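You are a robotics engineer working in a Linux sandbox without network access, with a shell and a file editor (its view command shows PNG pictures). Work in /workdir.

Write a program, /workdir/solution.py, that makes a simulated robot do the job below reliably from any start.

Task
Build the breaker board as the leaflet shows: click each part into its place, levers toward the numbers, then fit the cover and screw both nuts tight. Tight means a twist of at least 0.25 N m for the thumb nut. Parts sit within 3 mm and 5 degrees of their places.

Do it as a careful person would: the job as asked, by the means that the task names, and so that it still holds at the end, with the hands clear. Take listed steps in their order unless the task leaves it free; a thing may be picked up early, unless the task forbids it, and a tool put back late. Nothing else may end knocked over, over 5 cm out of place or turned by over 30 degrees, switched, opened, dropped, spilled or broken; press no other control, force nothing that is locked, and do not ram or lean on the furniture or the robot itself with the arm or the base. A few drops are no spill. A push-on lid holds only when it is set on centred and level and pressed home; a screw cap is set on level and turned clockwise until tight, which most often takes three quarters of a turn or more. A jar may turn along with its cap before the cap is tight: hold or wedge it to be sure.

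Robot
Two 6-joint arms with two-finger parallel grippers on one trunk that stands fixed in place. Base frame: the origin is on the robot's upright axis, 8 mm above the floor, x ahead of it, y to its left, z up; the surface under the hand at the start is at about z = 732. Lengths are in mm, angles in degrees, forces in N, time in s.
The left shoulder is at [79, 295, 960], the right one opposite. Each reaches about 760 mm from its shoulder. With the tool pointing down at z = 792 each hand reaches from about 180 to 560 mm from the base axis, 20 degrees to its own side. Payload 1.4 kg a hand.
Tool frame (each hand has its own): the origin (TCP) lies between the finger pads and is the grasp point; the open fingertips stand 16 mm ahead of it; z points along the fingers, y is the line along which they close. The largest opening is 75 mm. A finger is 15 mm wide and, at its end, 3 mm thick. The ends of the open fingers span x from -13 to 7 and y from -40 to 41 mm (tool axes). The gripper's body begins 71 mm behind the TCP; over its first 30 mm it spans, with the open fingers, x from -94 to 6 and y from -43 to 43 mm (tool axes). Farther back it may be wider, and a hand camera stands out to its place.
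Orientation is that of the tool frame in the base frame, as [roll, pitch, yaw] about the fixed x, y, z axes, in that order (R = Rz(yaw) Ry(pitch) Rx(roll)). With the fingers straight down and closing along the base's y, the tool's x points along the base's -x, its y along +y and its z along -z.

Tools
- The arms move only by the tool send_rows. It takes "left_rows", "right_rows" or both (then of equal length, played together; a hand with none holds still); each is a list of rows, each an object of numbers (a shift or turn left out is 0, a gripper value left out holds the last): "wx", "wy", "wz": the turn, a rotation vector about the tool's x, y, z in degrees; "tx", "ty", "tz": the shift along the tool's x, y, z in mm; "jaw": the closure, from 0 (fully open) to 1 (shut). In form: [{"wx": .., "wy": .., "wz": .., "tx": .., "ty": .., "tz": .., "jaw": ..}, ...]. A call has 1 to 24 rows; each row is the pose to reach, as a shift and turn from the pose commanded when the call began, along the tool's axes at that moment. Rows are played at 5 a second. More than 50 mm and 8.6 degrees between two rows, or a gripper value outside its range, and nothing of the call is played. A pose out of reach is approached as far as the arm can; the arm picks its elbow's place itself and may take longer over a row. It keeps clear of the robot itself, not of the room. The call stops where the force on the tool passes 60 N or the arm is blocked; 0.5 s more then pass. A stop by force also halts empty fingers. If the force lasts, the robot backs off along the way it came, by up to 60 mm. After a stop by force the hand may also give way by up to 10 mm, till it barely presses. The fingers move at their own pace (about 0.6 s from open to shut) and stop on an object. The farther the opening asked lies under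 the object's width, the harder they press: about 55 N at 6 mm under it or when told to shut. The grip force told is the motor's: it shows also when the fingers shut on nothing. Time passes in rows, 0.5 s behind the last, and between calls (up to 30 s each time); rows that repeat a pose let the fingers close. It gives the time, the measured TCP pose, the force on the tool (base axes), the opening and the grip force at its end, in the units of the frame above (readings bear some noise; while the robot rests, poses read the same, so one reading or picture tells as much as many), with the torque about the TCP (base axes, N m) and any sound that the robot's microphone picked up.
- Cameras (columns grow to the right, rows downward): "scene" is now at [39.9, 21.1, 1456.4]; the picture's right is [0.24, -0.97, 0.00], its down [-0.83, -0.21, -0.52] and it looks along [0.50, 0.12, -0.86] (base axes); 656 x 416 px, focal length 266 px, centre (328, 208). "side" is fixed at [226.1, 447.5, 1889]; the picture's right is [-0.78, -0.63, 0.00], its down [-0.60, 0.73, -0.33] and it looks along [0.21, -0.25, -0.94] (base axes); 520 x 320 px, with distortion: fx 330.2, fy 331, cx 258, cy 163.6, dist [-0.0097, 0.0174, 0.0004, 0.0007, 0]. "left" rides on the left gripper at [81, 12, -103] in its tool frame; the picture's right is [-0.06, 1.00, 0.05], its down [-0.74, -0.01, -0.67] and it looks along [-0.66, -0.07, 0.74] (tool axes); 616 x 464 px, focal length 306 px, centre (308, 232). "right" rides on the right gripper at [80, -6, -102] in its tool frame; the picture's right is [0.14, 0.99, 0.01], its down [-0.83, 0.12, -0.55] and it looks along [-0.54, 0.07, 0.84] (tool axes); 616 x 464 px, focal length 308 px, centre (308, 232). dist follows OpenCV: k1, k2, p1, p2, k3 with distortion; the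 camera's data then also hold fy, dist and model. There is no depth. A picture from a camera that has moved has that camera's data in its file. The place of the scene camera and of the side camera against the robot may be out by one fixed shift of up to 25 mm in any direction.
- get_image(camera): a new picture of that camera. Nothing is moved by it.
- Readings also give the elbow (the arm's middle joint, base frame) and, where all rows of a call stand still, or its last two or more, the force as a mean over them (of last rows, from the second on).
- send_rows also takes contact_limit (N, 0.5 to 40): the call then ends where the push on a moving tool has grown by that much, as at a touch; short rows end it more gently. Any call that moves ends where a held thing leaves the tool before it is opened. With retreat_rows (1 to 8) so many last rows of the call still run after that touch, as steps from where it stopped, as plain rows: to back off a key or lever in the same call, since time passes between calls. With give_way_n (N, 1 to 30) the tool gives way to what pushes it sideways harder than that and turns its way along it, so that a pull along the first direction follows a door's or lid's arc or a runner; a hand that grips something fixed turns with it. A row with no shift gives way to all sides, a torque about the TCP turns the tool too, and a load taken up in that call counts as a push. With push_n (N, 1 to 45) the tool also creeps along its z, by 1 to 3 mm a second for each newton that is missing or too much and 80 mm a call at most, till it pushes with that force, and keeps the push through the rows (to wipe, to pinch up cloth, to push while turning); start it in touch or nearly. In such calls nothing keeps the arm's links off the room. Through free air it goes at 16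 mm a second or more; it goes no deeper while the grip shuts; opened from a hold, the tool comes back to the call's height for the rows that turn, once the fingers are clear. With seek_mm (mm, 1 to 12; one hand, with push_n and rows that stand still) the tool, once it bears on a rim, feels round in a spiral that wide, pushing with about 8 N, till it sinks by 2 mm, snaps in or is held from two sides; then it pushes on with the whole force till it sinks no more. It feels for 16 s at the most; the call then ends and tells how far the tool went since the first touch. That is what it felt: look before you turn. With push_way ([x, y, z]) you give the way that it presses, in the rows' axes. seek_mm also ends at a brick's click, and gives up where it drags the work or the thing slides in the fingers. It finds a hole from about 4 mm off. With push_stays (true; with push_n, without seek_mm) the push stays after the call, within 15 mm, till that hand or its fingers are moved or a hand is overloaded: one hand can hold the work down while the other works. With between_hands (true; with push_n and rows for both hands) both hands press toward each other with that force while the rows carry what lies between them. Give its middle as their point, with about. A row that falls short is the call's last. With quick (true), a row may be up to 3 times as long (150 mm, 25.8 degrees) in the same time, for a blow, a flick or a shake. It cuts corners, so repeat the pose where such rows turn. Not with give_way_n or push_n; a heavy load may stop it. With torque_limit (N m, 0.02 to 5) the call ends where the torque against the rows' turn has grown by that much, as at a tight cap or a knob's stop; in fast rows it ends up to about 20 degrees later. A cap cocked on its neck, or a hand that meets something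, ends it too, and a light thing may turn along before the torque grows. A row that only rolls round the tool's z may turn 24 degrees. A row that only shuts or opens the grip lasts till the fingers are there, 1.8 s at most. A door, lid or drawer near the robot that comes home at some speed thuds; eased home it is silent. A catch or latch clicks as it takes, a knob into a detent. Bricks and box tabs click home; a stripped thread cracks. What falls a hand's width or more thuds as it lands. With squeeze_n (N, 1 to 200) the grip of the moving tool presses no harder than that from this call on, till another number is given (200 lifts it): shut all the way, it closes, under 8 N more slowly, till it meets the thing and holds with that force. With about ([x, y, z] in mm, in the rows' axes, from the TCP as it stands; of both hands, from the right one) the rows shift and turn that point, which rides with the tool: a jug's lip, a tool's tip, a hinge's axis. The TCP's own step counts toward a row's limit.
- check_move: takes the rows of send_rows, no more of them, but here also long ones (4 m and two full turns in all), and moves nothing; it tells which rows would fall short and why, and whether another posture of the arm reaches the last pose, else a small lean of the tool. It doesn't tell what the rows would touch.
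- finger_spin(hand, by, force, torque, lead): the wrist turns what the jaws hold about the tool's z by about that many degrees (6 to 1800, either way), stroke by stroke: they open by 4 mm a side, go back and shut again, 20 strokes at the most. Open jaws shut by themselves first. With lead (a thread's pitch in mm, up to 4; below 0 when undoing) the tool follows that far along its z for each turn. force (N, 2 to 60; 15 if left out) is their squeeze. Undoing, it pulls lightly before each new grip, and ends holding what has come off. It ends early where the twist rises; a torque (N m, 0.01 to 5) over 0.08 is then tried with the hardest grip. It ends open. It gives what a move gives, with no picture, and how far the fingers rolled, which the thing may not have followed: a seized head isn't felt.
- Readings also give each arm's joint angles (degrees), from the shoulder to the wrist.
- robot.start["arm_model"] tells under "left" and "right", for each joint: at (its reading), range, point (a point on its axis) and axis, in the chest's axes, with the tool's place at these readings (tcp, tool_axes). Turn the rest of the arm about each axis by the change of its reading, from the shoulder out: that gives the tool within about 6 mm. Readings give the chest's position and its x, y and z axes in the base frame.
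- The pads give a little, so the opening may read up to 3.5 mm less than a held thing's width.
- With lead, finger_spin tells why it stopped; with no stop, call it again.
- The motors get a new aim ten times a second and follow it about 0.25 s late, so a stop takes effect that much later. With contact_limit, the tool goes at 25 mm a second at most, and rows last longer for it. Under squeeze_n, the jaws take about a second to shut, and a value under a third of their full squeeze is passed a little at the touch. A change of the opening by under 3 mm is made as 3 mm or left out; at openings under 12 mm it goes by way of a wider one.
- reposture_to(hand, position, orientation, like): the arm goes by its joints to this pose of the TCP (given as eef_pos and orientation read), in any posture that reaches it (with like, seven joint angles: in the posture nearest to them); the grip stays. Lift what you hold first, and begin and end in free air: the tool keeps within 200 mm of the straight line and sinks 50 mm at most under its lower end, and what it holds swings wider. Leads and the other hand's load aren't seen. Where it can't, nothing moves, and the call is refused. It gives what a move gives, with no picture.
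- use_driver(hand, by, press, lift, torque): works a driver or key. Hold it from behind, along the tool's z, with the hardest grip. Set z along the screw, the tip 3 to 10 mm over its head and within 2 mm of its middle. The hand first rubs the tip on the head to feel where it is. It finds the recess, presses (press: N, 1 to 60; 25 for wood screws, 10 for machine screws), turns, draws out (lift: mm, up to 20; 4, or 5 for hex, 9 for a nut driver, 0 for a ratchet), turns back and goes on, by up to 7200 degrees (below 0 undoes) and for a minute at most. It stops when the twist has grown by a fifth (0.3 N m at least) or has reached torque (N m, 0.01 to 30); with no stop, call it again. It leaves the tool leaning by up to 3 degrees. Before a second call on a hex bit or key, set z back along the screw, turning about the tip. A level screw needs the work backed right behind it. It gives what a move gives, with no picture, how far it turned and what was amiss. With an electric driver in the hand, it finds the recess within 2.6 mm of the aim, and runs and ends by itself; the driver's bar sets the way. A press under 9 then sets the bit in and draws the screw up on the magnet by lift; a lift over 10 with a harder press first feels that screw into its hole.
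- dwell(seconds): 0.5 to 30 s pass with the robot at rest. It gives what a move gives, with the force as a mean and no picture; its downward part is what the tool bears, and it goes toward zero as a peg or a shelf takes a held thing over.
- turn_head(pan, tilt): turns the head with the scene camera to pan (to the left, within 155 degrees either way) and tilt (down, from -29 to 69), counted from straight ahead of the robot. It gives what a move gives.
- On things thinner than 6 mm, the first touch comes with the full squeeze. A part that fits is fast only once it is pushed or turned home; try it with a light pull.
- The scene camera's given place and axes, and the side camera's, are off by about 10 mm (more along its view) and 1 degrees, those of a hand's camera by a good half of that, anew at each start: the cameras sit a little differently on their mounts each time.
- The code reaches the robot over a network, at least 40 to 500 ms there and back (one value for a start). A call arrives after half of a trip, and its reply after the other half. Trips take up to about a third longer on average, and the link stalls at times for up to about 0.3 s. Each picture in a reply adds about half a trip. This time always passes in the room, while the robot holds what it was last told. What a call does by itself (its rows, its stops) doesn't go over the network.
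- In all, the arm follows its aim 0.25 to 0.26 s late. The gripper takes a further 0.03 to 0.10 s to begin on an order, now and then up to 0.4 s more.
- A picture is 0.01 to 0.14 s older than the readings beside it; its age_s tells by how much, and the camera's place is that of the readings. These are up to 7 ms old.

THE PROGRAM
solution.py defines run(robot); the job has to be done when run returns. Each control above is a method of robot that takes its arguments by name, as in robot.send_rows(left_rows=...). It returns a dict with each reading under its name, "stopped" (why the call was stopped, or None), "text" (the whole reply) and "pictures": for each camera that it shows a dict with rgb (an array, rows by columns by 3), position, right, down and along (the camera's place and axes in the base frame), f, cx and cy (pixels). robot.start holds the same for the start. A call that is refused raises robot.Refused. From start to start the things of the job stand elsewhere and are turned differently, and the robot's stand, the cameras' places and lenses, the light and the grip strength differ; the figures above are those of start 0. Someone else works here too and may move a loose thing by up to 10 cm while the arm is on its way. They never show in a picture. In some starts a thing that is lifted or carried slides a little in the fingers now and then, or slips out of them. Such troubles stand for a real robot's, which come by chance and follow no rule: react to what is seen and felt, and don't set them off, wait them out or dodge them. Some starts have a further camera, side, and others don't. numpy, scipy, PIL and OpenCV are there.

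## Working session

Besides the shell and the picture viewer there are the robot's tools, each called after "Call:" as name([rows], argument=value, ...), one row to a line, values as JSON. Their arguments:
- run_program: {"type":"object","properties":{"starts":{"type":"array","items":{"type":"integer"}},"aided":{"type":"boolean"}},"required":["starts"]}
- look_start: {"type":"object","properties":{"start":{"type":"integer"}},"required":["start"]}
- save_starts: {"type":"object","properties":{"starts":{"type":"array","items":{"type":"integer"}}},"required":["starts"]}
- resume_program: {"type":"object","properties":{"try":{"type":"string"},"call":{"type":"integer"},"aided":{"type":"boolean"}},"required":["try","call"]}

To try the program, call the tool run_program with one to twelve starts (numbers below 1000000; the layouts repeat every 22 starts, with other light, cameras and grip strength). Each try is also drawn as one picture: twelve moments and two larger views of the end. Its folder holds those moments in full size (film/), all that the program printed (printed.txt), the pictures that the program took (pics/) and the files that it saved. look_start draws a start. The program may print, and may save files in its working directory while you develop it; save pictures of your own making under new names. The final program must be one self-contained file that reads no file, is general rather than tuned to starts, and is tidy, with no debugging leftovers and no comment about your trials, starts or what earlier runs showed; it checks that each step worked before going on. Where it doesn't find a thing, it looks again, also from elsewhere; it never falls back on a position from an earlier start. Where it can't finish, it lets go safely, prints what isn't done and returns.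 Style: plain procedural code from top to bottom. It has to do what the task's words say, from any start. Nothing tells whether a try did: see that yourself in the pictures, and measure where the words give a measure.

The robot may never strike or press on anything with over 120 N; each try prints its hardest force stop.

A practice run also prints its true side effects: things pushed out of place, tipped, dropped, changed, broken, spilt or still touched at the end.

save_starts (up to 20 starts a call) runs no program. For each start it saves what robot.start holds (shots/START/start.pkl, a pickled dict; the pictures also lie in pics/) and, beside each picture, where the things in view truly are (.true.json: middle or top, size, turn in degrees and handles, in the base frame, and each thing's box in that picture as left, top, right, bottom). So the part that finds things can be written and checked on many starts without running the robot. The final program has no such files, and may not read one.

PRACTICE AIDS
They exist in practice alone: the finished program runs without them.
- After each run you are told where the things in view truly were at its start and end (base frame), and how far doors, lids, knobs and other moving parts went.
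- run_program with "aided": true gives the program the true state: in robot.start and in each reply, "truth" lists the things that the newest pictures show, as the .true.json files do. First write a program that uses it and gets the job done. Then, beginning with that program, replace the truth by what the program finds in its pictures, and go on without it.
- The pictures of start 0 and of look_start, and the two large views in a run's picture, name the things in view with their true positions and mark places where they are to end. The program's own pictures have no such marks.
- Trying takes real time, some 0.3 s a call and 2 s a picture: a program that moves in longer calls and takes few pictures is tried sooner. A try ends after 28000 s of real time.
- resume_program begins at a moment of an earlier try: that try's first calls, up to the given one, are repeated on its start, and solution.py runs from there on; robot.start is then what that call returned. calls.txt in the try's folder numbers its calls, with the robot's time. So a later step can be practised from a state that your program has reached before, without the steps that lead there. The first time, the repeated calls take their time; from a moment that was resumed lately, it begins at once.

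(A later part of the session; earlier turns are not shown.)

```bash
cd /workdir && cat src/60_planning.py
```

```text
# ---------------------------------------------------------------- choosing grips and places

WORK_LOW, WORK_HIGH = np.array([-80, -35, -50, -78, -68, -110]), np.array([80, 100, 76, 80, 68, 110])
CARRY_HEIGHT, CELL, GRID = 108.0, 4.0, (450, 300)
REGRIP_COST = 7.0


def gripper_balls(hand, gaps):
    """Middles (one set for each opening) and radii of balls that fill a gripper, its wrist and its camera."""
    balls = []
    for z, back, thick in ((14.5, -8, 3), (9, -13, 4.2), (3, -18, 5.2), (-4, -24, 6.5), (-12, -31, 8.2),
                           (-21, -40, 12), (-32, -56, 16.5), (-46, -90, 21)):
        for x in np.linspace(back + thick / 2, 7 - thick / 2, 2 + int((7 - back - thick) / max(thick, 11))):
            balls += [(x, k * thick / 2, z, thick / 2, k) for k in (-1, 1)]
    balls += [(x, y, -71, 21, 0) for x in (-78, -55, -33, -10) for y in (-29, 0, 29)]
    balls += [(-44, 0, -110, 34, 0), (-44, 0, -165, 52, 0)]
    balls.append((*carry(S.arms[hand].mount.value, np.array([0, 0, -11.0])), 21, 0))
    balls = np.array(balls)
    return balls[:, :3] + np.multiply.outer(np.asarray(gaps) / 2, balls[:, 4:] * [0, 1, 0]), balls[:, 3]


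def blocks_of(shape, T):
    thick = (shape.high - shape.low).min(1) > 2
    return [(inv(T @ pose((low + high) / 2)), (high - low) / 2)
            for low, high in zip(shape.low[thick] * S.scale, shape.high[thick] * S.scale)]


def obstacles(*without):
    return [block for thing in known_things() if thing.parent not in HANDS and thing not in without
            for block in blocks_of(thing.shape, pose_of(thing))]


def clearance(middles, radii, blocks):
    """How far each set of balls stays from the blocks."""
    least = np.full(len(middles), 99.0)
    for back, half in blocks:
        near = size(carry(back, middles[:, 0])) < size(half) + 240
        out = np.abs(carry(back, middles[near])) - half
        least[near] = np.minimum(least[near], (size(np.maximum(out, 0)) - radii).min(1))
    return least


def tightness(room):
    return np.where(room > 1, 16 * np.exp(-np.maximum(room, 0) / 4), np.inf)


def opening_for(width):
    return np.minimum(width + 20, 75)


def grip_families(kind):
    """Where a thing can be pinched: the point, the turn that lays y along the closing line, width, cost and use."""
    across_x, across_y, across_z = rot(2, 90), np.eye(4), rot(0, 90)
    if kind in MODULES:
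        w = MODULES[kind][1]
        return ([((0, 0, 56), across_y, 45, 0, 'fit')]
                + [((x, 0, 58.5), across_y, 45, 0.5, 'fit') for x in (0, 0.4 * w, -0.4 * w)]
                + [((0, y, z), across_x, 2 * w, cost, 'move') for y, z, cost in ((0, 42, 0), (0, 56, 1), (-28, 35, 2), (28, 35, 2))]
                + [((x, y, 22), across_z, 44, 2, 'move') for x in (0.4 * w, -0.4 * w) for y in (-35, 35)])
    if kind in BARS:
        return ([((x, 0, 18), across_y, 11.4, abs(x) / 6, 'fit') for x in (0, -7, 7)]
                + [((x, y, 14), across_z, BAR_TOP, abs(x) / 25, 'pass') for x in (0, -23, 23) for y in (-4, 4)])
    if kind == 'nut':
        return [((0, 0, z), rot(2, angle), NUT_WIDTH, 0, 'fit') for angle in range(0, 180, 15) for z in (10, 11.5)]
    if kind == 'cover':
        return ([((0, 36.8, 61.5), across_y, 12.7, 0, 'fit')]
                + [((x, 36.8, 61.5), across_y, 12.7, 0, 'move') for x in (-32, 32)]
                + [((x, RAIL_Y, 45), across_x, 29, 1, 'move') for x in (-135.5, 135.5)]
                + [((x, -55.3, 45), across_y, 39.4, 1 + abs(x) / 100, 'move') for x in (-85, -45, 0, 45, 85)])
    return [((x, RAIL_Y, 44), rot(2, angle), 11, 0, 'move') for x in (-STUD_X, STUD_X) for angle in range(0, 180, 15)]


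def grips_of(thing):
    """All grips on a kind of thing, as tool poses in its frame."""
    key = 'bar' if thing.kind in BARS else thing.kind
    if key not in S.grips:
        rows = [(pose(np.multiply(point, S.scale)) @ across @ rot(2, flip) @ rot(1, angle) @ shift(0, 0, -8),
                 width * S.scale, cost, use) for point, across, width, cost, use in grip_families(thing.kind)
                for flip in (0, 180) for angle in np.arange(0, 360, 7.5)]
        tools, widths, costs, uses = (np.array(column) for column in zip(*rows))
        middles, radii = gripper_balls('left', opening_for(widths))
        room = clearance(carry(tools, middles), radii, blocks_of(thing.shape, np.eye(4)))
        keep = room > 0.5
        S.grips[key] = Record(tools=tools[keep], widths=widths[keep], uses=uses[keep], costs=(costs + 3 * ramp(room, 4, 0))[keep])
    return S.grips[key]


def body_room(hand, tools):
    """How far the gripper stays from the robot's own stand and shoulder."""
    balls = np.array([(-10, 38, -15, 62), (-10, -38, -15, 62), (-58, 0, -68, 102), (94, 0, -122, 47.0)])
    middles = carry(tools, balls[:, :3])
    stand = size(np.maximum(np.abs(middles) - (127, 410, 833), 0))
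    shoulder = size((middles - SHOULDER[hand])[..., :2]) - 25
    return (np.minimum(stand, shoulder) - balls[:, 3]).min(-1)


def posture_cost(hand, tools):
    q, room = inverse(hand, tools), body_room(hand, tools)
    margin = np.minimum(q - WORK_LOW, WORK_HIGH - q)
    cost = ramp(margin, 18, 0) ** 2 @ [2, 2, 2, 1, 2, 1.5] + 6 * ramp(q[..., 2], 15, -50) ** 2 + 5 * ramp(room, 55, 22) ** 2
    wrist = tools[..., :3, 3] - tools[..., :3, :3] @ np.array(TOOL)
    clear = (size((wrist - SHOULDER[hand])[..., :2]) > 170) & (wrist[..., 0] > 150) & (room > 22)
    return np.where((margin.min(-1) > 0) & clear, cost, np.inf)


def reach_cost(hand, tools):
    """The cost of the postures at tool poses and above them."""
    return posture_cost(hand, tools) + 0.2 * posture_cost(hand, shift(0, 0, 90) @ tools)


def table_cost(hand, tools, widths):
    middles, radii = gripper_balls(hand, opening_for(widths))
    room = (middles * tools[:, None, 2, :3]).sum(2) + tools[:, 2, 3:] - radii - table_z()
    tips, rest = room[:, radii < 3].min(1), room[:, radii > 5].min(1)
    upright = (tips > -0.5) & (np.abs(tools[:, 2, 1]) < 0.6) & (tools[:, 2, 2] < -0.3)
    return np.where(upright, 2 * ramp(tips, 2, -1) + 0.5 * tightness(rest) + 2 * (1 + tools[:, 2, 2]), np.inf)


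def crowding_cost(hand, tools, widths, blocks):
    middles, radii = gripper_balls(hand, opening_for(widths))
    return tightness(clearance(carry(tools, middles), radii, blocks))


def grip_costs(thing, T, blocks, before=0.0):
    """For both hands, the cost of each grip on the thing at the pose T, added to a cost before."""
    grips = grips_of(thing)
    tools, costs = T @ grips.tools, np.zeros((2, len(grips.costs))) + grips.costs / 2 + before
    for hand, cost in zip(HANDS, costs):
        cost += reach_cost(hand, tools)
        live = np.isfinite(cost)
        cost[live] += table_cost(hand, tools[live], grips.widths[live])
        live = np.isfinite(cost)
        cost[live] += crowding_cost(hand, tools[live], grips.widths[live], blocks)
    return costs


def resting_poses(kind):
    """The ways a thing can lie on the table, with its middle over the origin; upright comes first."""
    turns = [np.eye(4)]
    if kind in MODULES:
        turns += [rot(1, 90), rot(1, -90), rot(0, 90), rot(0, -90)] + [rot(1, 180)] * (kind == 'blanking module')
    if kind in BARS:
        turns += [rot(0, 90), rot(0, -90)]
    shape = S.shapes[kind]
    return [shift(0, 0, np.ptp(carry(T, shape.box)[:, 2]) * S.scale / 2) @ T @ pose(-shape.middle * S.scale) for T in turns]


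def rest_of(thing, T):
    return max(resting_poses(thing.kind), key=lambda rest: rest[2, :3] @ T[2, :3])


def cells(points):
    return points[..., :2] / CELL + [0, GRID[0] / 2]


def outline(thing, T=None):
    return carry(pose_of(thing) if T is None else T, thing.shape.box * S.scale)


def room_map(*without, lane=1):
    """The distance from each cell of the table to the nearest thing or to the lane that is kept free."""
    free = 1 - lane * S.lane
    for thing in known_things():
        if thing.parent not in HANDS and thing not in without:
            fill(free, cells(outline(thing)), 0)
    return cv2.distanceTransform(free, cv2.DIST_L2, 5) * CELL


def learn_ground():
    """The table is known to lie between the things that stand on it."""
    inside = np.zeros(GRID, np.uint8)
    fill(inside, cells(np.concatenate([outline(thing) for thing in known_things()])), 1)
    S.ground = CELL * (cv2.distanceTransform(inside, cv2.DIST_L2, 5) - cv2.distanceTransform(1 - inside, cv2.DIST_L2, 5))


def footprint(thing, rest):
    """Points in the thing's frame that cover the table under it in a resting pose."""
    half = outline(thing, rest).max(0)
    xs, ys = (np.linspace(-reach, reach, 2 + int(reach / 12)) for reach in half[:2])
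    return carry(inv(rest), np.array([(x, y, 0) for x in xs for y in ys]))


def free_spots(thing):
    """For each resting pose: poses on free table, and their costs."""
    room, groups = room_map(thing), []
    rows, columns = np.nonzero((room > 20) & (S.ground > 4) & (np.arange(GRID[1]) * CELL < 620))
    for rest in resting_poses(thing.kind)[:3] if len(rows) else ():
        chosen = S.random.integers(0, len(rows), 6000)
        spots = rot(2, S.random.uniform(-180, 180, len(chosen)))
        spots[:, :3, 3] = np.c_[columns[chosen] * CELL, (rows[chosen] - GRID[0] / 2) * CELL, np.full(len(chosen), table_z())]
        under = cells(carry(spots @ rest, footprint(thing, rest)))
        inside = sample(S.ground, under)
        costs = (tightness((sample(room, under).min(1) - 8) / 2.5) + size(spots[:, :2, 3] - middle_of(thing)[:2]) / 400
                 + np.where(inside.min(1) > -0.3 * size(thing.shape.box[0] - thing.shape.middle) - 8,
                            3 * ramp(inside.min(1), 5, -25), np.inf))
        keep = np.flatnonzero(np.isfinite(costs))[:1500]
        groups.append((shift(0, 0, table_z()) @ rest, spots[keep] @ rest, costs[keep]))
    return groups


def rough_costs(thing, costs, rest, spots):
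    """The least cost of any of the rated grips at each spot, other things left aside."""
    grips, least = grips_of(thing), np.full(len(spots), np.inf)
    for hand, cost in zip(HANDS, costs):
        cost = cost + table_cost(hand, rest @ grips.tools, grips.widths)
        for i in np.argsort(cost)[:16]:
            if np.isfinite(cost[i]):
                least = np.minimum(least, cost[i] + reach_cost(hand, spots @ grips.tools[i]))
    return least


def slide_path(thing, start, end):
    """Poses along which a thing is drawn over the table: it turns only once it is well on its way."""
    middle = pose(thing.shape.middle * S.scale)
    return [pose(between(start @ middle, end @ middle, part)[:3, 3], between(start, end, part ** 2)[:3, :3]) @ inv(middle)
            for part in np.linspace(0, 1, 13)[1:]]


def slide_costs(thing, spot, picks, blocks, room):
    path = np.array(slide_path(thing, pose_of(thing), spot))
    touching = (sample(room, cells(carry(path, footprint(thing, resting_poses(thing.kind)[0])))) < 5).any(1)
    costs = grip_costs(thing, spot, blocks, picks) + 12 * touching.sum()
    for T in path[2:-1:3]:
        costs = np.maximum(costs, grip_costs(thing, T, blocks, np.where(np.isfinite(costs), picks, np.inf)))
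    return costs


def as_plan(thing, costs, spot=None, extra=0.0):
    side, grip = np.unravel_index(costs.argmin(), costs.shape)
    return Record(thing=thing, hand=HANDS[side], grip=grip, spot=spot, cost=costs.min() + extra)


def plan_move(thing, goal, direct=True):
    """The next grip, and the spot to set the thing down at unless the grip serves the goal at once."""
    blocks = obstacles(thing)
    picks = grip_costs(thing, pose_of(thing), blocks, thing.tried)
    best = as_plan(thing, picks + goal, extra=0 if direct else np.inf)
    if best.cost < picks.min() + goal.min() + REGRIP_COST or np.isinf(picks.min()):
        return best
    groups, room = free_spots(thing), room_map(thing)
    if not groups:
        return best
    spots, costs = (np.concatenate([group[k] for group in groups]) for k in (1, 2))
    there = np.concatenate([rough_costs(thing, picks, *group[:2]) for group in groups])
    for _ in range(3):
        onward = costs + REGRIP_COST + np.concatenate([rough_costs(thing, goal, *group[:2]) for group in groups])
        for i in np.argsort(there + onward)[:120]:
            if there[i] + onward[i] < best.cost - 1.5:
                move = (slide_costs(thing, spots[i], picks, blocks, room) if thing.kind == 'cover'
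                        else grip_costs(thing, spots[i], blocks, picks))
                plan = as_plan(thing, move, spots[i], costs[i] + REGRIP_COST + grip_costs(thing, spots[i], blocks, goal).min())
                best = min(best, plan, key=lambda option: option.cost)
        if best.cost < picks.min() + onward.min() + REGRIP_COST + 6 or np.isinf(onward.min(initial=np.inf)):
            break
        varied = np.argsort(onward + S.random.uniform(0, 12, len(onward)))[:30]
        goal = np.min([grip_costs(thing, spots[i], blocks, onward[i]) for i in varied], 0)
    return best


def plan_rake(thing, without):
    """A way to draw a thing along with the shut fingertips on its far edge, to where it can be gripped."""
    T, blocks, room = pose_of(thing), obstacles(thing, *without), room_map(thing, *without, lane=0)
    under, moves = carry(T, footprint(thing, rest_of(thing, T))), []
    for way in (far * rot(2, angle)[:3, 0] for far in (45, 80, 120, 170) for angle in range(0, 360, 20)):
        path = cells(under + np.linspace(way * 20 / size(way), way, 8)[:, None])
        if sample(room, path).min() > 10 and sample(S.ground, path)[-1].mean() > 8:
            moves.append((grip_costs(thing, pose(way) @ T, blocks).min() + size(way) / 50, way))
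    tools, ends = S.turns[S.turns[:, 2, 2] < -0.4], corners((-5.8, -2.9, 16), (7, 2.9, 16))
    shares = np.exp(-carry(tools, ends)[..., 2] / 2.5)
    tips, best = shares @ ends / shares.sum(1, keepdims=True), Record(cost=np.inf)
    for hand, (cost, way) in product(HANDS, sorted(moves, key=lambda move: move[0])[:16]):
        reach = 1 / np.abs(T[:3, :3].T @ unit(way) / (thing.shape.box[-1] - thing.shape.middle) / S.scale).max()
        place = middle_of(thing) - unit(way) * (3 + (NUT_WIDTH * S.scale / 2 if thing.kind == 'nut' else reach))
        place[2] = outline(thing)[:, 2].max()
        if thing.kind == 'cover':
            place = min(carry(T, corners((-120, -45, COVER_TOP), (120, 30, COVER_TOP)) * S.scale), key=lambda top: size(top - SHOULDER[hand]))
        placed = tools.copy()
        placed[:, :3, 3] = place - carry(tools, tips[:, None])[:, 0]
        costs = cost + 3 + 3 * tools[:, 2, 2] + 8 * np.cross(tools[:, :3, 2], unit(way))[:, 2] ** 2
        costs += np.max([posture_cost(hand, pose(part * way) @ placed) for part in (0, 0.5, 1)], 0)
        live = np.argsort(costs)[:150]
        middles, radii = gripper_balls(hand, 0.0)
        balls, radii = carry(placed[live], middles[radii > 5]), radii[radii > 5]
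        costs = (costs[live] + tightness((balls[..., 2] - radii).min(1) - table_z() - 5)
                 + tightness(clearance(balls, radii, blocks_of(thing.shape, T)) + 3)
                 + np.max([tightness(clearance(balls + part * way, radii, blocks)) for part in (0, 0.33, 0.67, 1)], 0))
        if costs.min() < best.cost:
            i = live[costs.argmin()]
            best = Record(thing=thing, hand=hand, grip=None, hold=inv(T) @ placed[i], tip=tips[i], way=way, cost=costs.min())
    return best


def spot_for(hand, thing):
    """Where a hand can set down its load as it holds it."""
    before = np.full((2, len(grips_of(thing).costs)), np.inf)
    before[HANDS.index(hand), thing.grip] = 0
    blocks, options = obstacles(thing), []
    for rest, spots, costs in free_spots(thing):
        for i in np.argsort(costs + rough_costs(thing, before, rest, spots))[:60]:
            options.append((costs[i] + grip_costs(thing, spots[i], blocks, before).min(), spots[i]))
    return min([(30.0, thing.origin)] + options, key=lambda option: option[0])[1]


def fit_costs(thing, seats):
    """The cost of each grip for putting the thing into the best of these seats, with the plate at its station."""
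    grips = grips_of(thing)
    lean = np.degrees(np.arccos(np.clip(-grips.tools[:, 2, 2], -1, 1)))
    costs = np.where((grips.uses == 'fit') & (lean < 40), (lean / 25) ** 4, np.inf)
    board = [(S.plate.shape, S.station)] + [(part.shape, S.station @ part.place.value) for part in fitted_parts()]
    blocks = [block for shape, T in board for block in blocks_of(shape, T)]
    return np.min([grip_costs(thing, S.station @ seat, blocks, costs) for seat in seats], 0)


def meeting_costs(hand, tool):
    """For each way to turn a thing where the hands meet, the cost of having this tool pose on it."""
    tools = shift(370, 0, table_z() + 175) @ S.turns @ tool
    wrist, costs = -tools[:, :3, :3] @ np.array(TOOL), np.full(len(tools), np.inf)
    apart = (wrist[:, 1] * SIDE[hand] > 50) & (wrist[:, 2] > -10)
    costs[apart] = posture_cost(hand, tools[apart]) + 0.3 * posture_cost(hand, tools[apart] @ shift(0, 0, -55))
    return costs + 8 * ramp(wrist[:, 1] * SIDE[hand], 120, 60) + 8 * ramp(wrist[:, 2], 70, -10)


def passing_pairs(thing):
    """Grips to give and to take a bar by; for each pair, how near the grippers come and what meeting costs each giver."""
    grips = grips_of(thing)
    if S.pairs is None:
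        giving = np.flatnonzero((grips.uses == 'pass') & (grips.tools[:, 1, 2] * grips.tools[:, 1, 3] < -5))
        taking = np.flatnonzero((grips.uses == 'fit') & (grips.tools[:, 2, 2] < -0.85))
        middles, radii = gripper_balls('left', opening_for(grips.widths) + 6)
        balls = carry(grips.tools, middles)
        room = np.array([[(cdist(balls[a], balls[b]) - radii - radii[:, None]).min() for b in taking] for a in giving])
        meeting = []
        for giver in HANDS:
            takes = np.array([meeting_costs(OTHER[giver], tool) for tool in grips.tools[taking]])
            meeting.append([(takes + meeting_costs(giver, tool)).min(1) for tool in grips.tools[giving]])
        S.pairs = giving, taking, tightness(room), np.array(meeting)
    return S.pairs


def plan_passing(thing, seats):
    """The cost, the other hand's grip and the pose of a bar that is to change hands."""
    giving, taking, near, _ = passing_pairs(thing)
    taker = OTHER[thing.parent]
    takes = fit_costs(thing, seats)[HANDS.index(taker), taking] + near[list(giving).index(thing.grip)]
    costs = np.array([meeting_costs(taker, tool) for tool in grips_of(thing).tools[taking]])
    costs += takes[:, None] + meeting_costs(thing.parent, inv(thing.place.value))
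    grip, way = np.unravel_index(costs.argmin(), costs.shape)
    return costs.min(), taking[grip], shift(370, 0, table_z() + 175) @ S.turns[way]


def goal_costs(thing, seats):
    """As fit_costs, but a bar may also get there by way of the other hand."""
    costs = fit_costs(thing, seats)
    if thing.kind in BARS:
        giving, taking, near, meeting = passing_pairs(thing)
        costs[:, giving] = (near + 0.5 * meeting + costs[::-1, None, taking]).min(2) + 2
    return costs


def plan_next(thing, seats, direct=True, waiting=()):
    """The next move on a thing's way to a seat. Where no grip gets at it, it is raked, or a neighbour goes first."""
    best, middle = plan_move(thing, goal_costs(thing, seats), direct), middle_of(thing)[:2]
    least = np.inf if np.isinf(best.cost) else grip_costs(thing, pose_of(thing), obstacles(thing), thing.tried).min()
    if least < 14:
        return best
    way = np.linspace(middle, middle + 130 * unit(SHOULDER[HANDS[int(middle[1] < 0)]][:2] - middle), 8)
    others = [other for other in known_things() if other.parent == 'table' and other not in (thing, S.plate, *waiting)]
    others.sort(key=lambda other: cdist(way, carry(pose_of(other), other.shape.edges[:, :3] * S.scale)[:, :2]).min())
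    blocker = None
    for count in range(min(len(others), 3) + 1 if len(waiting) < 3 else 1):
        extra = sum(30 if other.kind == 'cover' else 9 for other in others[:count])
        gripped = grip_costs(thing, pose_of(thing), obstacles(thing, *others[:count]), thing.tried).min() if count else np.inf
        rake = plan_rake(thing, others[:count]) if min(gripped, least - extra) > 14 else Record(cost=np.inf)
        if extra + min(gripped, rake.cost + 8) < least:
            least = extra + min(gripped, rake.cost + 8)
            best, blocker = (best, others[count - 1]) if count else (rake, None)
    if blocker:
        lane = S.lane
        S.lane = cv2.line(lane.copy(), *(tuple(cell) for cell in cells(way[::7]).astype(int).tolist()), 1, int(130 / CELL))
        aside = plan_next(blocker, seats_of(blocker.kind), False, (thing, *waiting))
        S.lane, best = lane, aside if np.isfinite(aside.cost) else best
    return best


def lane_of(drag):
    """The cells that the plate and the low parts of the grippers sweep, and those between it and the robot."""
    lane = np.zeros(GRID, np.uint8)
    fill(lane, cells(outline(S.plate, shift(-130, 0, 0) @ drag.path[-1])), 1)
    for T in [pose_of(S.plate)] + drag.path:
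        fill(lane, cells(outline(S.plate, T)), 1)
        for hand, grip in drag.grips.items():
            middles, radii = gripper_balls(hand, 30.0)
            middles = carry(T @ grips_of(S.plate).tools[grip], middles)
            fill(lane, cells(middles[middles[:, 2] - radii < table_z() + 84]), 1)
    return cv2.dilate(lane, cv2.getStructuringElement(cv2.MORPH_ELLIPSE, (7, 7)))


def things_in(lane):
    def crosses(thing):
        own = np.zeros(GRID, np.uint8)
        fill(own, cells(outline(thing)), 1)
        return (own & lane).any()
    return [thing for thing in known_things() if thing.parent == 'table' and thing is not S.plate and crosses(thing)]


def work_cost(T):
    """How awkward the plate's far ends are for the hands when it has the pose T."""
    along = T[:3, 0] * np.sign(T[1, 0])
    ends = [(hand, T[:3, 3] - 105 * S.scale * SIDE[hand] * along + [0, 0, 72], bearing(-SIDE[hand] * along)) for hand in HANDS]
    return sum(min(posture_cost(hand, tool_down(place, heading, 22)), 12) for hand, place, heading in ends)


def plan_drag():
    """Where both hands are to draw the plate by its studs, so that each of them reaches all of its slots."""
    start, grips, drags = pose_of(S.plate), grips_of(S.plate), []
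    sides = np.sign(grips.tools[:, 0, 3] * start[1, 0]) * [[1], [-1]]
    picks = grip_costs(S.plate, start, [], np.where(sides > 0, 0, np.inf))
    picks += np.minimum(grip_costs(S.plate, start, obstacles(S.plate)), 20)
    for x in (330, 355, 380, 405, 430):
        for y in (-50, -25, 0, 25, 50):
            for heading in (-10, 0, 10):
                end = shift(x, y, table_z()) @ rot(2, heading + 90 * np.sign(start[1, 0]))
                costs = grip_costs(S.plate, end, [], picks)
                drag = Record(path=slide_path(S.plate, start, end), grips=dict(zip(HANDS, costs.argmin(1))))
                drag.lane = lane_of(drag)
                crossed = things_in(drag.lane)
                drag.cost = (0.3 * costs.min(1).sum() + 2.5 * work_cost(end) + abs(heading) / 20
                             + 30 * ramp(sample(S.ground, cells(end[None, :3, 3]))[0], 60, 15)
                             + sum(12 if thing.kind == 'cover' else 2 for thing in crossed))
                drags.append(drag)
    return min(drags, key=lambda drag: drag.cost)
```

```bash
cd /workdir && cat src/45_finding.py; sed -n 95,258p src/40_estimate.py
```

```text
# ---------------------------------------------------------------- finding things anew

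LARGE, NOSE = ('plate', 'cover'), 3
PLAIN = [PAINTS.index(name) for name in ('table', 'grey', 'white', 'slate', 'steel', 'black')]


def level_grid(middle, cell, reach):
    steps = np.arange(-reach, reach + 1) * cell
    return middle + np.dstack([*np.meshgrid(steps, steps), np.zeros((len(steps),) * 2)])


def on_level(view, image, points):
    return sample(image, project(view, carry(inv(camera_of(view)), points)))


def unexplained(view, paint):
    """The pixels where this paint can't belong to a known thing."""
    mask = view.free.copy()
    for thing, T in things_in_sight(view):
        if thing.kind not in LARGE or paint in PLAIN:
            for hull in thing.shape.hulls:
                fill(mask, project(view, carry(T, hull * S.scale)), 0)
    return cv2.erode(mask, np.ones((5, 5)))


def key_solid(kind):
    """The solid by which a kind of thing catches the eye."""
    return 2 if kind == 'nut' else NOSE if kind in MODULES and MODULES[kind][0] not in ('white', 'black') else 0


def peaks(worth, apart, least, count):
    worth, found = worth.copy(), []
    while len(found) < count and worth.max() > least:
        row, column = np.unravel_index(worth.argmax(), worth.shape)
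        found.append((row, column))
        cv2.circle(worth, (int(column), int(row)), apart, float(least), -1)
    return found


def sight_lines(view, kind):
    """Rays from the camera along which a thing of this kind may be, each with its promise and the view."""
    eye, paint = camera_of(view)[:3, 3], S.shapes[kind].paint[key_solid(kind)]
    cell = 1.3 if kind == 'nut' else 4.0
    points = level_grid(np.r_[eye[:2], table_z() + (NUT_TOP if kind == 'nut' else 30)], cell, int(480 / cell))
    near = (size(points - eye) < (620 if kind in LARGE else 540)) & (np.abs(points[..., :2] - [520, 0]) < [420, 780]).all(2)
    if kind == 'nut':
        light = on_level(view, view.value, points)
        ring = (np.abs(size(level_grid(0, cell, 7)) - 7.2 * S.scale) < 1.3).astype(np.uint8)
        warm = on_level(view, likeness(view, PAINTS.index('brass')) * unexplained(view, paint), points)
        worth = (cv2.erode(light, ring) - light) / (cv2.dilate(light, ring) + 5) * ramp(cv2.blur(warm, (13, 13)), 0.05, 0.3)
        found = peaks(worth * near, 15, 0.08, 4)
    else:
        worth = on_level(view, likeness(view, paint) * unexplained(view, paint), points)
        width = 12 if kind in LARGE else 3.5 if paint in PLAIN else 2
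        worth = cv2.GaussianBlur(worth, (0, 0), width) - 0.8 * cv2.GaussianBlur(worth, (0, 0), 3 * width)
        found = peaks(worth * near, int(3 * width + 6), 0.1, 4 if paint in PLAIN and kind not in LARGE else 3)
    return [(worth[at] * (1.6 - size(points[at] - eye) / 500), view, points[at] - eye) for at in found]


def guesses(view, kind, ray, gains):
    """Poses on the table along a ray, with how well their paints explain the picture, the best first."""
    shape, key, eye, found = S.shapes[kind], key_solid(kind), camera_of(view)[:3, 3], []
    anchor = (shape.low[key] + shape.high[key]) / 2 * S.scale * ([0, 0, 1] if kind in LARGE else 1)
    cell, reach, slack, step = (6.0, 34, 22, 7.5) if kind in LARGE else (3.0, 26, 4 if key else 8, 15)
    for rest in resting_poses(kind):
        key_place = carry(rest, anchor)
        middle = eye + ray * (table_z() + key_place[2] - eye[2]) / ray[2]
        if kind == 'nut':
            return [(1.0, pose(middle - key_place) @ rest)]
        seen = {paint: on_level(view, gain, level_grid(middle, cell, reach + slack)) for paint, gain in gains.items()}
        rays = level_grid(middle, cell, reach) - eye
        for heading in np.arange(0, 180 if kind in LARGE else 360, step):
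            T = pose(middle) @ rot(2, heading) @ pose(-key_place) @ rest
            solid = cast(shape, carry(inv(T), eye) / S.scale, rays.reshape(-1, 3) @ T[:3, :3])[1].reshape(rays.shape[:2])
            rim = cv2.dilate((solid >= 0).astype(np.uint8), np.ones((5, 5))) > 0
            paints = np.where(solid >= 0, shape.paint[solid], rim - 1)
            score = sum(cv2.matchTemplate(seen[paint], (paints == paint).astype(np.float32), cv2.TM_CCORR) for paint in seen)
            _, best, _, at = cv2.minMaxLoc(score)
            found.append((best / np.sqrt(rim.sum()), shift(*(np.array(at) - slack) * cell, 0) @ T))
    kept = []
    for score, T in sorted(found, key=lambda guess: -guess[0]):
        if all(size(twist(inv(T) @ other)[3:]) > 25 for _, other in kept) and len(kept) < 3:
            kept.append((score, T))
    return kept


def paint_score(view, thing, T):
    """How well the paints on a thing's faces agree with the picture, and the part of it that shows."""
    shape = thing.shape
    box = project(view, carry(T, shape.box * S.scale))
    pixels = np.stack(np.meshgrid(*np.linspace(box.min(0), box.max(0), 45).T), -1).reshape(-1, 2)
    solid = cast(shape, inv(T)[:3, 3] / S.scale, np.c_[pixels - view.centre, np.full(len(pixels), view.f)] @ T[:3, :3])[1]
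    shown = (solid >= 0) & (sample(view.free, pixels) > 0.99)
    paints, counts = np.unique(shape.paint[solid[shown]], return_counts=True)
    scores = [sample(likeness(view, paint), pixels[shown & (shape.paint[solid] == paint)]).mean() for paint in paints]
    nose = ramp((solid[shown] == NOSE).sum(), 0, 0.08 * shown.sum() + 1) if thing.kind in MODULES else 1
    return nose * np.sqrt(counts) @ scores / (np.sqrt(counts).sum() + 1e-9), shown.sum() / max(1, (solid >= 0).sum())


def fit_guess(view, thing, T, leaning):
    """The fit near a guessed pose in the base frame, whichever way round does better, with its worth."""
    fits = []
    level = np.sqrt(np.diag(doubt_of(chain(seen_from(view, 'table'), shift(*T[:2, 3], 0)))))
    upward, tipping = (12, 14) if leaning else (level[2] + 1, level[3:5].max() + 0.5)
    T = inv(camera_of(view)) @ T
    for _ in range(1 if thing.kind in (*BARS, 'nut', 'blanking module') else 2):
        doubt = level_doubt(thing, camera_of(view) @ T, 4 + 0.4 * upward + 6 * (thing.kind in LARGE), 6, upward, tipping)
        fit = fit_shape(view, thing.shape, T, doubt, hiding(view, thing, T), good=0.85)
        if fit is None or fit.match < 0.3:
            break
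        fit.paint, fit.shown = paint_score(view, thing, fit.T)
        fit.worth = fit.match + 0.5 * fit.paint - 4 / fit.count - ramp(fit.shown, 0.8 if thing.kind in LARGE else 0.95, 0)
        fit.worth += {'cover': 0.1, 'light breaker': -0.1, 'blanking module': -0.1}.get(thing.kind, 0)
        fits.append(fit)
        T = fit.T @ rot(2, 180)
    return fits


def revisit(view):
    note_travel(S.arms[view.hand], view.q)


def discover(views, thing, least=1.0, leaning=False):
    """Searches pictures for a thing whose place isn't known; tells whether it is found."""
    def gain(paint):
        rival = np.maximum(likeness(view, 0), 0.45) if paint else 0.3
        return cv2.blur((likeness(view, paint) - rival) * unexplained(view, paint), (3, 3)) * (1 if paint in PLAIN else 2)

    best, source = Record(worth=0.0), None
    lines = sorted((line for view in views for line in sight_lines(view, thing.kind)), key=lambda line: -line[0])
    for tried, (_, view, ray) in enumerate(lines[:12 if least > 1 else 40]):
        if best.worth < 1.22 - 0.04 * min(tried, 3):
            revisit(view)
            for score, T in guesses(view, thing.kind, ray, {paint: gain(paint) for paint in {0, *thing.shape.paint}}):
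                for fit in fit_guess(view, thing, T, leaning) if score > 0 else ():
                    if fit.worth > best.worth:
                        best, source = fit, view
    note_guess(source, thing, best)  #DEV
    if best.worth < least - 0.05 * (thing.kind == 'nut'):
        return False
    revisit(source)
    T = inv(pose_of('table')) @ camera_of(source) @ best.T
    T = T if leaning else laid(thing, T)
    assign(thing, 'table', T, level_doubt(thing, T, 200, 60, *((30, 30) if leaning else ())))
    source.fits.append((thing, best))
    learn_fit(seen_from(source, thing), best, 0.25)
    for view in views:
        if view is not source and in_sight(view, inv(camera_of(view)) @ pose_of(thing), thing.shape):
            revisit(view)
            fit = match_thing(view, thing)
            if convincing(fit) and fit.match > 0.7 + 0.008 * fit.strain and fit.count > 45:
                view.fits.append((thing, fit))
                learn_fit(seen_from(view, thing), fit, 0.25)
    return True


def solve_afresh(views):
    """Works the whole estimate out again from the first pictures at once, which undoes early errors."""
    for _ in range(3):
        weight, pull = np.zeros_like(S.doubt), np.zeros(len(S.doubt))
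        for item in S.unknowns:
            off = twist(inv(item.value) @ item.first) if item.value.ndim == 2 else item.first - item.value
            weight[item.at, item.at], pull[item.at] = item.doubts ** -2.0, off / item.doubts ** 2
        for thing in known_things():
            thing.place.value, pull[thing.place.at] = laid(thing, thing.place.value), 0
            weight[np.ix_(thing.place.at, thing.place.at)] = inv(level_doubt(thing, thing.place.value, 200, 60, 0.3, 0.15))
        for view in views:
            revisit(view)
            drift, H, g = S.arms[view.hand].drift, np.zeros_like(weight), np.zeros_like(pull)
            drift.value, pull[drift.at] = np.eye(4), 0
            for thing, fit in view.fits:
                T, slopes = seen_from(view, thing)
                miss = twist(inv(T) @ pose(fit.T[:3, 3] * (1 if thing in HANDS else S.scale / fit.scale), fit.T[:3, :3]))
                slack = FIT_FLOOR + (slopes[:, drift.at] * DRIFT ** 2) @ slopes[:, drift.at].T
                strain = miss @ np.linalg.solve(4 * np.eye(6) + fit.H @ slack, fit.H @ miss)
                soften = inv(4 * np.eye(6) + fit.H @ FIT_FLOOR) / (1 + (strain / 25) ** 2)
                H, g = H + slopes.T @ soften @ fit.H @ slopes, g + slopes.T @ soften @ (fit.H @ miss + fit.g)
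            share = H[:, drift.at] @ inv(H[np.ix_(drift.at, drift.at)] + np.diag(DRIFT ** -2))
            rest = ~np.isin(np.arange(len(pull)), drift.at)
            weight += (H - share @ H[drift.at]) * np.outer(rest, rest)
            pull += (g - share @ g[drift.at]) * rest
        S.doubt = inv(weight)
        amend(S.doubt @ pull)
    return carry(pose_of(thing), thing.shape.middle * S.scale)


def seen_from(view, name):
    """A frame in the camera's; a kit that is larger than thought seems nearer."""
    mount = S.arms[view.hand].mount
    T, slopes = relative(chain(frame_of(view.hand), mount.value, mount), frame_of(name))
    if not isinstance(name, str):
        slopes[:3, S.size.at[0]] = -T[:3, 3] @ T[:3, :3] / S.scale
    return T, slopes


def camera_of(view):
    return true_tool(view.hand, view.q) @ S.arms[view.hand].mount.value


def amend(change):
    for item in S.unknowns:
        item.value = item.value @ nudge(change[item.at]) if item.value.ndim == 2 else item.value + change[item.at]
    S.scale = float(S.size.value[0])


def learn(slopes, weight, pull, floor=0.0):
    """A Kalman step for a measurement that is given by its weight matrix and its pull."""
    lever = S.doubt @ slopes.T
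    gain = lever @ inv(np.eye(len(slopes)) + weight @ (slopes @ lever + floor))
    S.doubt -= gain @ weight @ lever.T
    S.doubt = (S.doubt + S.doubt.T) / 2
    amend(gain @ pull)


def learn_fit(frame, fit, trust=1.0):
    learn(frame[1], trust * fit.H, trust * (fit.H @ twist(inv(frame[0]) @ fit.T) + fit.g), FIT_FLOOR)


def note_travel(arm, q):
    """What the arm's model misses changes as the arm moves."""
    way = size(q - arm.q)
    kept = np.exp(-way / 60 - 0.025 * min(way, 1))
    fade(arm.drift, kept)
    add_doubt(arm.drift, np.diag((1 - kept ** 2) * DRIFT ** 2))
    arm.drift.value = nudge(kept * twist(arm.drift.value))
    arm.q = q


def level_doubt(thing, T, along, turning, upward=0.05, tipping=0.05):
    """Doubt about a thing at the pose T that lies mostly in the level."""
    return spread(pose(thing.shape.middle * S.scale, T[:3, :3].T), [along, along, upward, tipping, tipping, turning])


def assign(thing, parent, T, doubt):
    """Starts a thing's estimate anew, at the pose T on its parent."""
    thing.parent, thing.place.value = parent, T
    fade(thing.place, 0)
    add_doubt(thing.place, doubt)


def add_thing(kind):
    thing = Record(number=len(S.things), kind=kind, shape=S.shapes[kind], parent=None, tried=0.0,
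                   place=add_unknown(np.eye(4), np.ones(6)))
    S.things.append(thing)
    return thing


def known_things():
    return [thing for thing in S.things if (S.plate if thing.parent is S.plate else thing).parent is not None]


def fitted_parts():
    return [thing for thing in S.things if thing.parent is S.plate]


# ---------------------------------------------------------------- looking

def take_view(hand, picture=None):
    arm = S.arms[hand]
    picture = picture or S.robot.get_image(camera=hand)['pictures'][hand]
    body = np.median(picture['rgb'][-24:, 150:450].reshape(-1, 3), 0) + 1.0
    arm.casts.append(body / body.mean())
    view = make_view(picture, np.median(arm.casts[:12], 0))
    view.hand, view.q, view.fits = hand, arm.q, []
    mask_grippers(view)
    learn_table(view, view.free)
    return view


def mask_grippers(view):
    for hand in HANDS:
        T = inv(camera_of(view)) @ tool_of(hand)
        for hull in gripper_hulls(S.arms[hand].gap):
            points = carry(T, hull)
            if points[:, 2].min() > 5:
                fill(view.free, project(view, points), 0)
    margin = int(np.clip(5 + 8 * np.sqrt(S.doubt[(S.arms[view.hand].mount.at[0],) * 2]), 5, 35)) | 1
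    view.free = cv2.erode(view.free, np.ones((margin, margin)))


def learn_mount(view):
    """Finds how the camera truly sits, by the hand's own open fingers."""
    bare = Record(**{**vars(view), 'free': np.ones_like(view.free)})
    frame, shape = seen_from(view, view.hand), finger_shape(S.arms[view.hand].gap)
    shape.edges[:, :3] /= S.scale
    fit = fit_shape(bare, shape, frame[0], doubt_of(frame) + 4 * FIT_FLOOR, good=0.9)
    if fit is not None and fit.match > 0.7:
        view.fits.append((view.hand, fit))
        learn_fit(frame, fit, 0.5)


def in_sight(view, T, shape):
    points = carry(T, np.r_[shape.box, [shape.middle]] * S.scale)
    return ((points[:, 2] > 30) & (np.abs(project(view, points) - view.centre) < view.centre).all(1)).any()


def well_in_sight(view, thing):
    T = inv(camera_of(view)) @ pose_of(thing)
    shown = visible_edges(view, thing.shape, T, hiding(view, thing, T))
    return len(shown.rows) > 0.8 * len(facing_edges(thing.shape, inv(T)[:3, 3] / S.scale)[0])


def things_in_sight(view):
    back = inv(camera_of(view))
    placed = [(thing, back @ pose_of(thing)) for thing in known_things()]
    return [(thing, T) for thing, T in placed if thing.kind in ('plate', 'cover') or in_sight(view, T, thing.shape)]


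def hiding(view, thing, T):
    """Shapes and poses of the other things that may stand before one at the pose T in the camera's frame."""
    def cone(shape, place):
        middle = carry(place, shape.middle * S.scale)
        return unit(middle), np.arcsin(min(1, S.scale * size(shape.box[0] - shape.middle) / size(middle)))
    way, width = cone(thing.shape, T)
    cones = [(other.shape, place, *cone(other.shape, place)) for other, place in things_in_sight(view) if other is not thing]
    return [(shape, place) for shape, place, to, half in cones if np.arccos(min(1, to @ way)) < width + half]


def match_thing(view, thing):
    frame = seen_from(view, thing)
    return fit_shape(view, thing.shape, frame[0], 2 * doubt_of(frame) + 9 * FIT_FLOOR, hiding(view, thing, frame[0]))


def convincing(fit):
    return fit is not None and fit.count > 12 and fit.match > 0.43 + 2 / fit.count + 0.008 * fit.strain and fit.strain < 30


def track(view, thing):
    """Refines the estimate by a thing that is where it was thought to be; tells whether it is (None: too little shows)."""
    fit = match_thing(view, thing)
    note_fit(view, thing, fit, convincing(fit))  #DEV
    if not convincing(fit):
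        return None if fit is None or fit.count < 30 else False
    learn_fit(seen_from(view, thing), fit, 0.4)
    return True


def look(hand, wanted=(), landmarks=2):
    """Takes a picture and refines the estimate by the wanted things and by a few more."""
    view = take_view(hand)
    view.table = np.multiply(view.table, [1, 1, SHADE])
    near = sorted(things_in_sight(view), key=lambda item: size(item[1][:3, 3]) - 150 * (item[0].kind == 'plate'))
    for thing, _ in near[:landmarks + 3]:
        if landmarks and thing.kind != 'nut' and thing.parent not in HANDS and thing not in wanted:
            landmarks -= bool(track(view, thing))
    view.found = [thing for thing in wanted if track(view, thing)]
    return view
```

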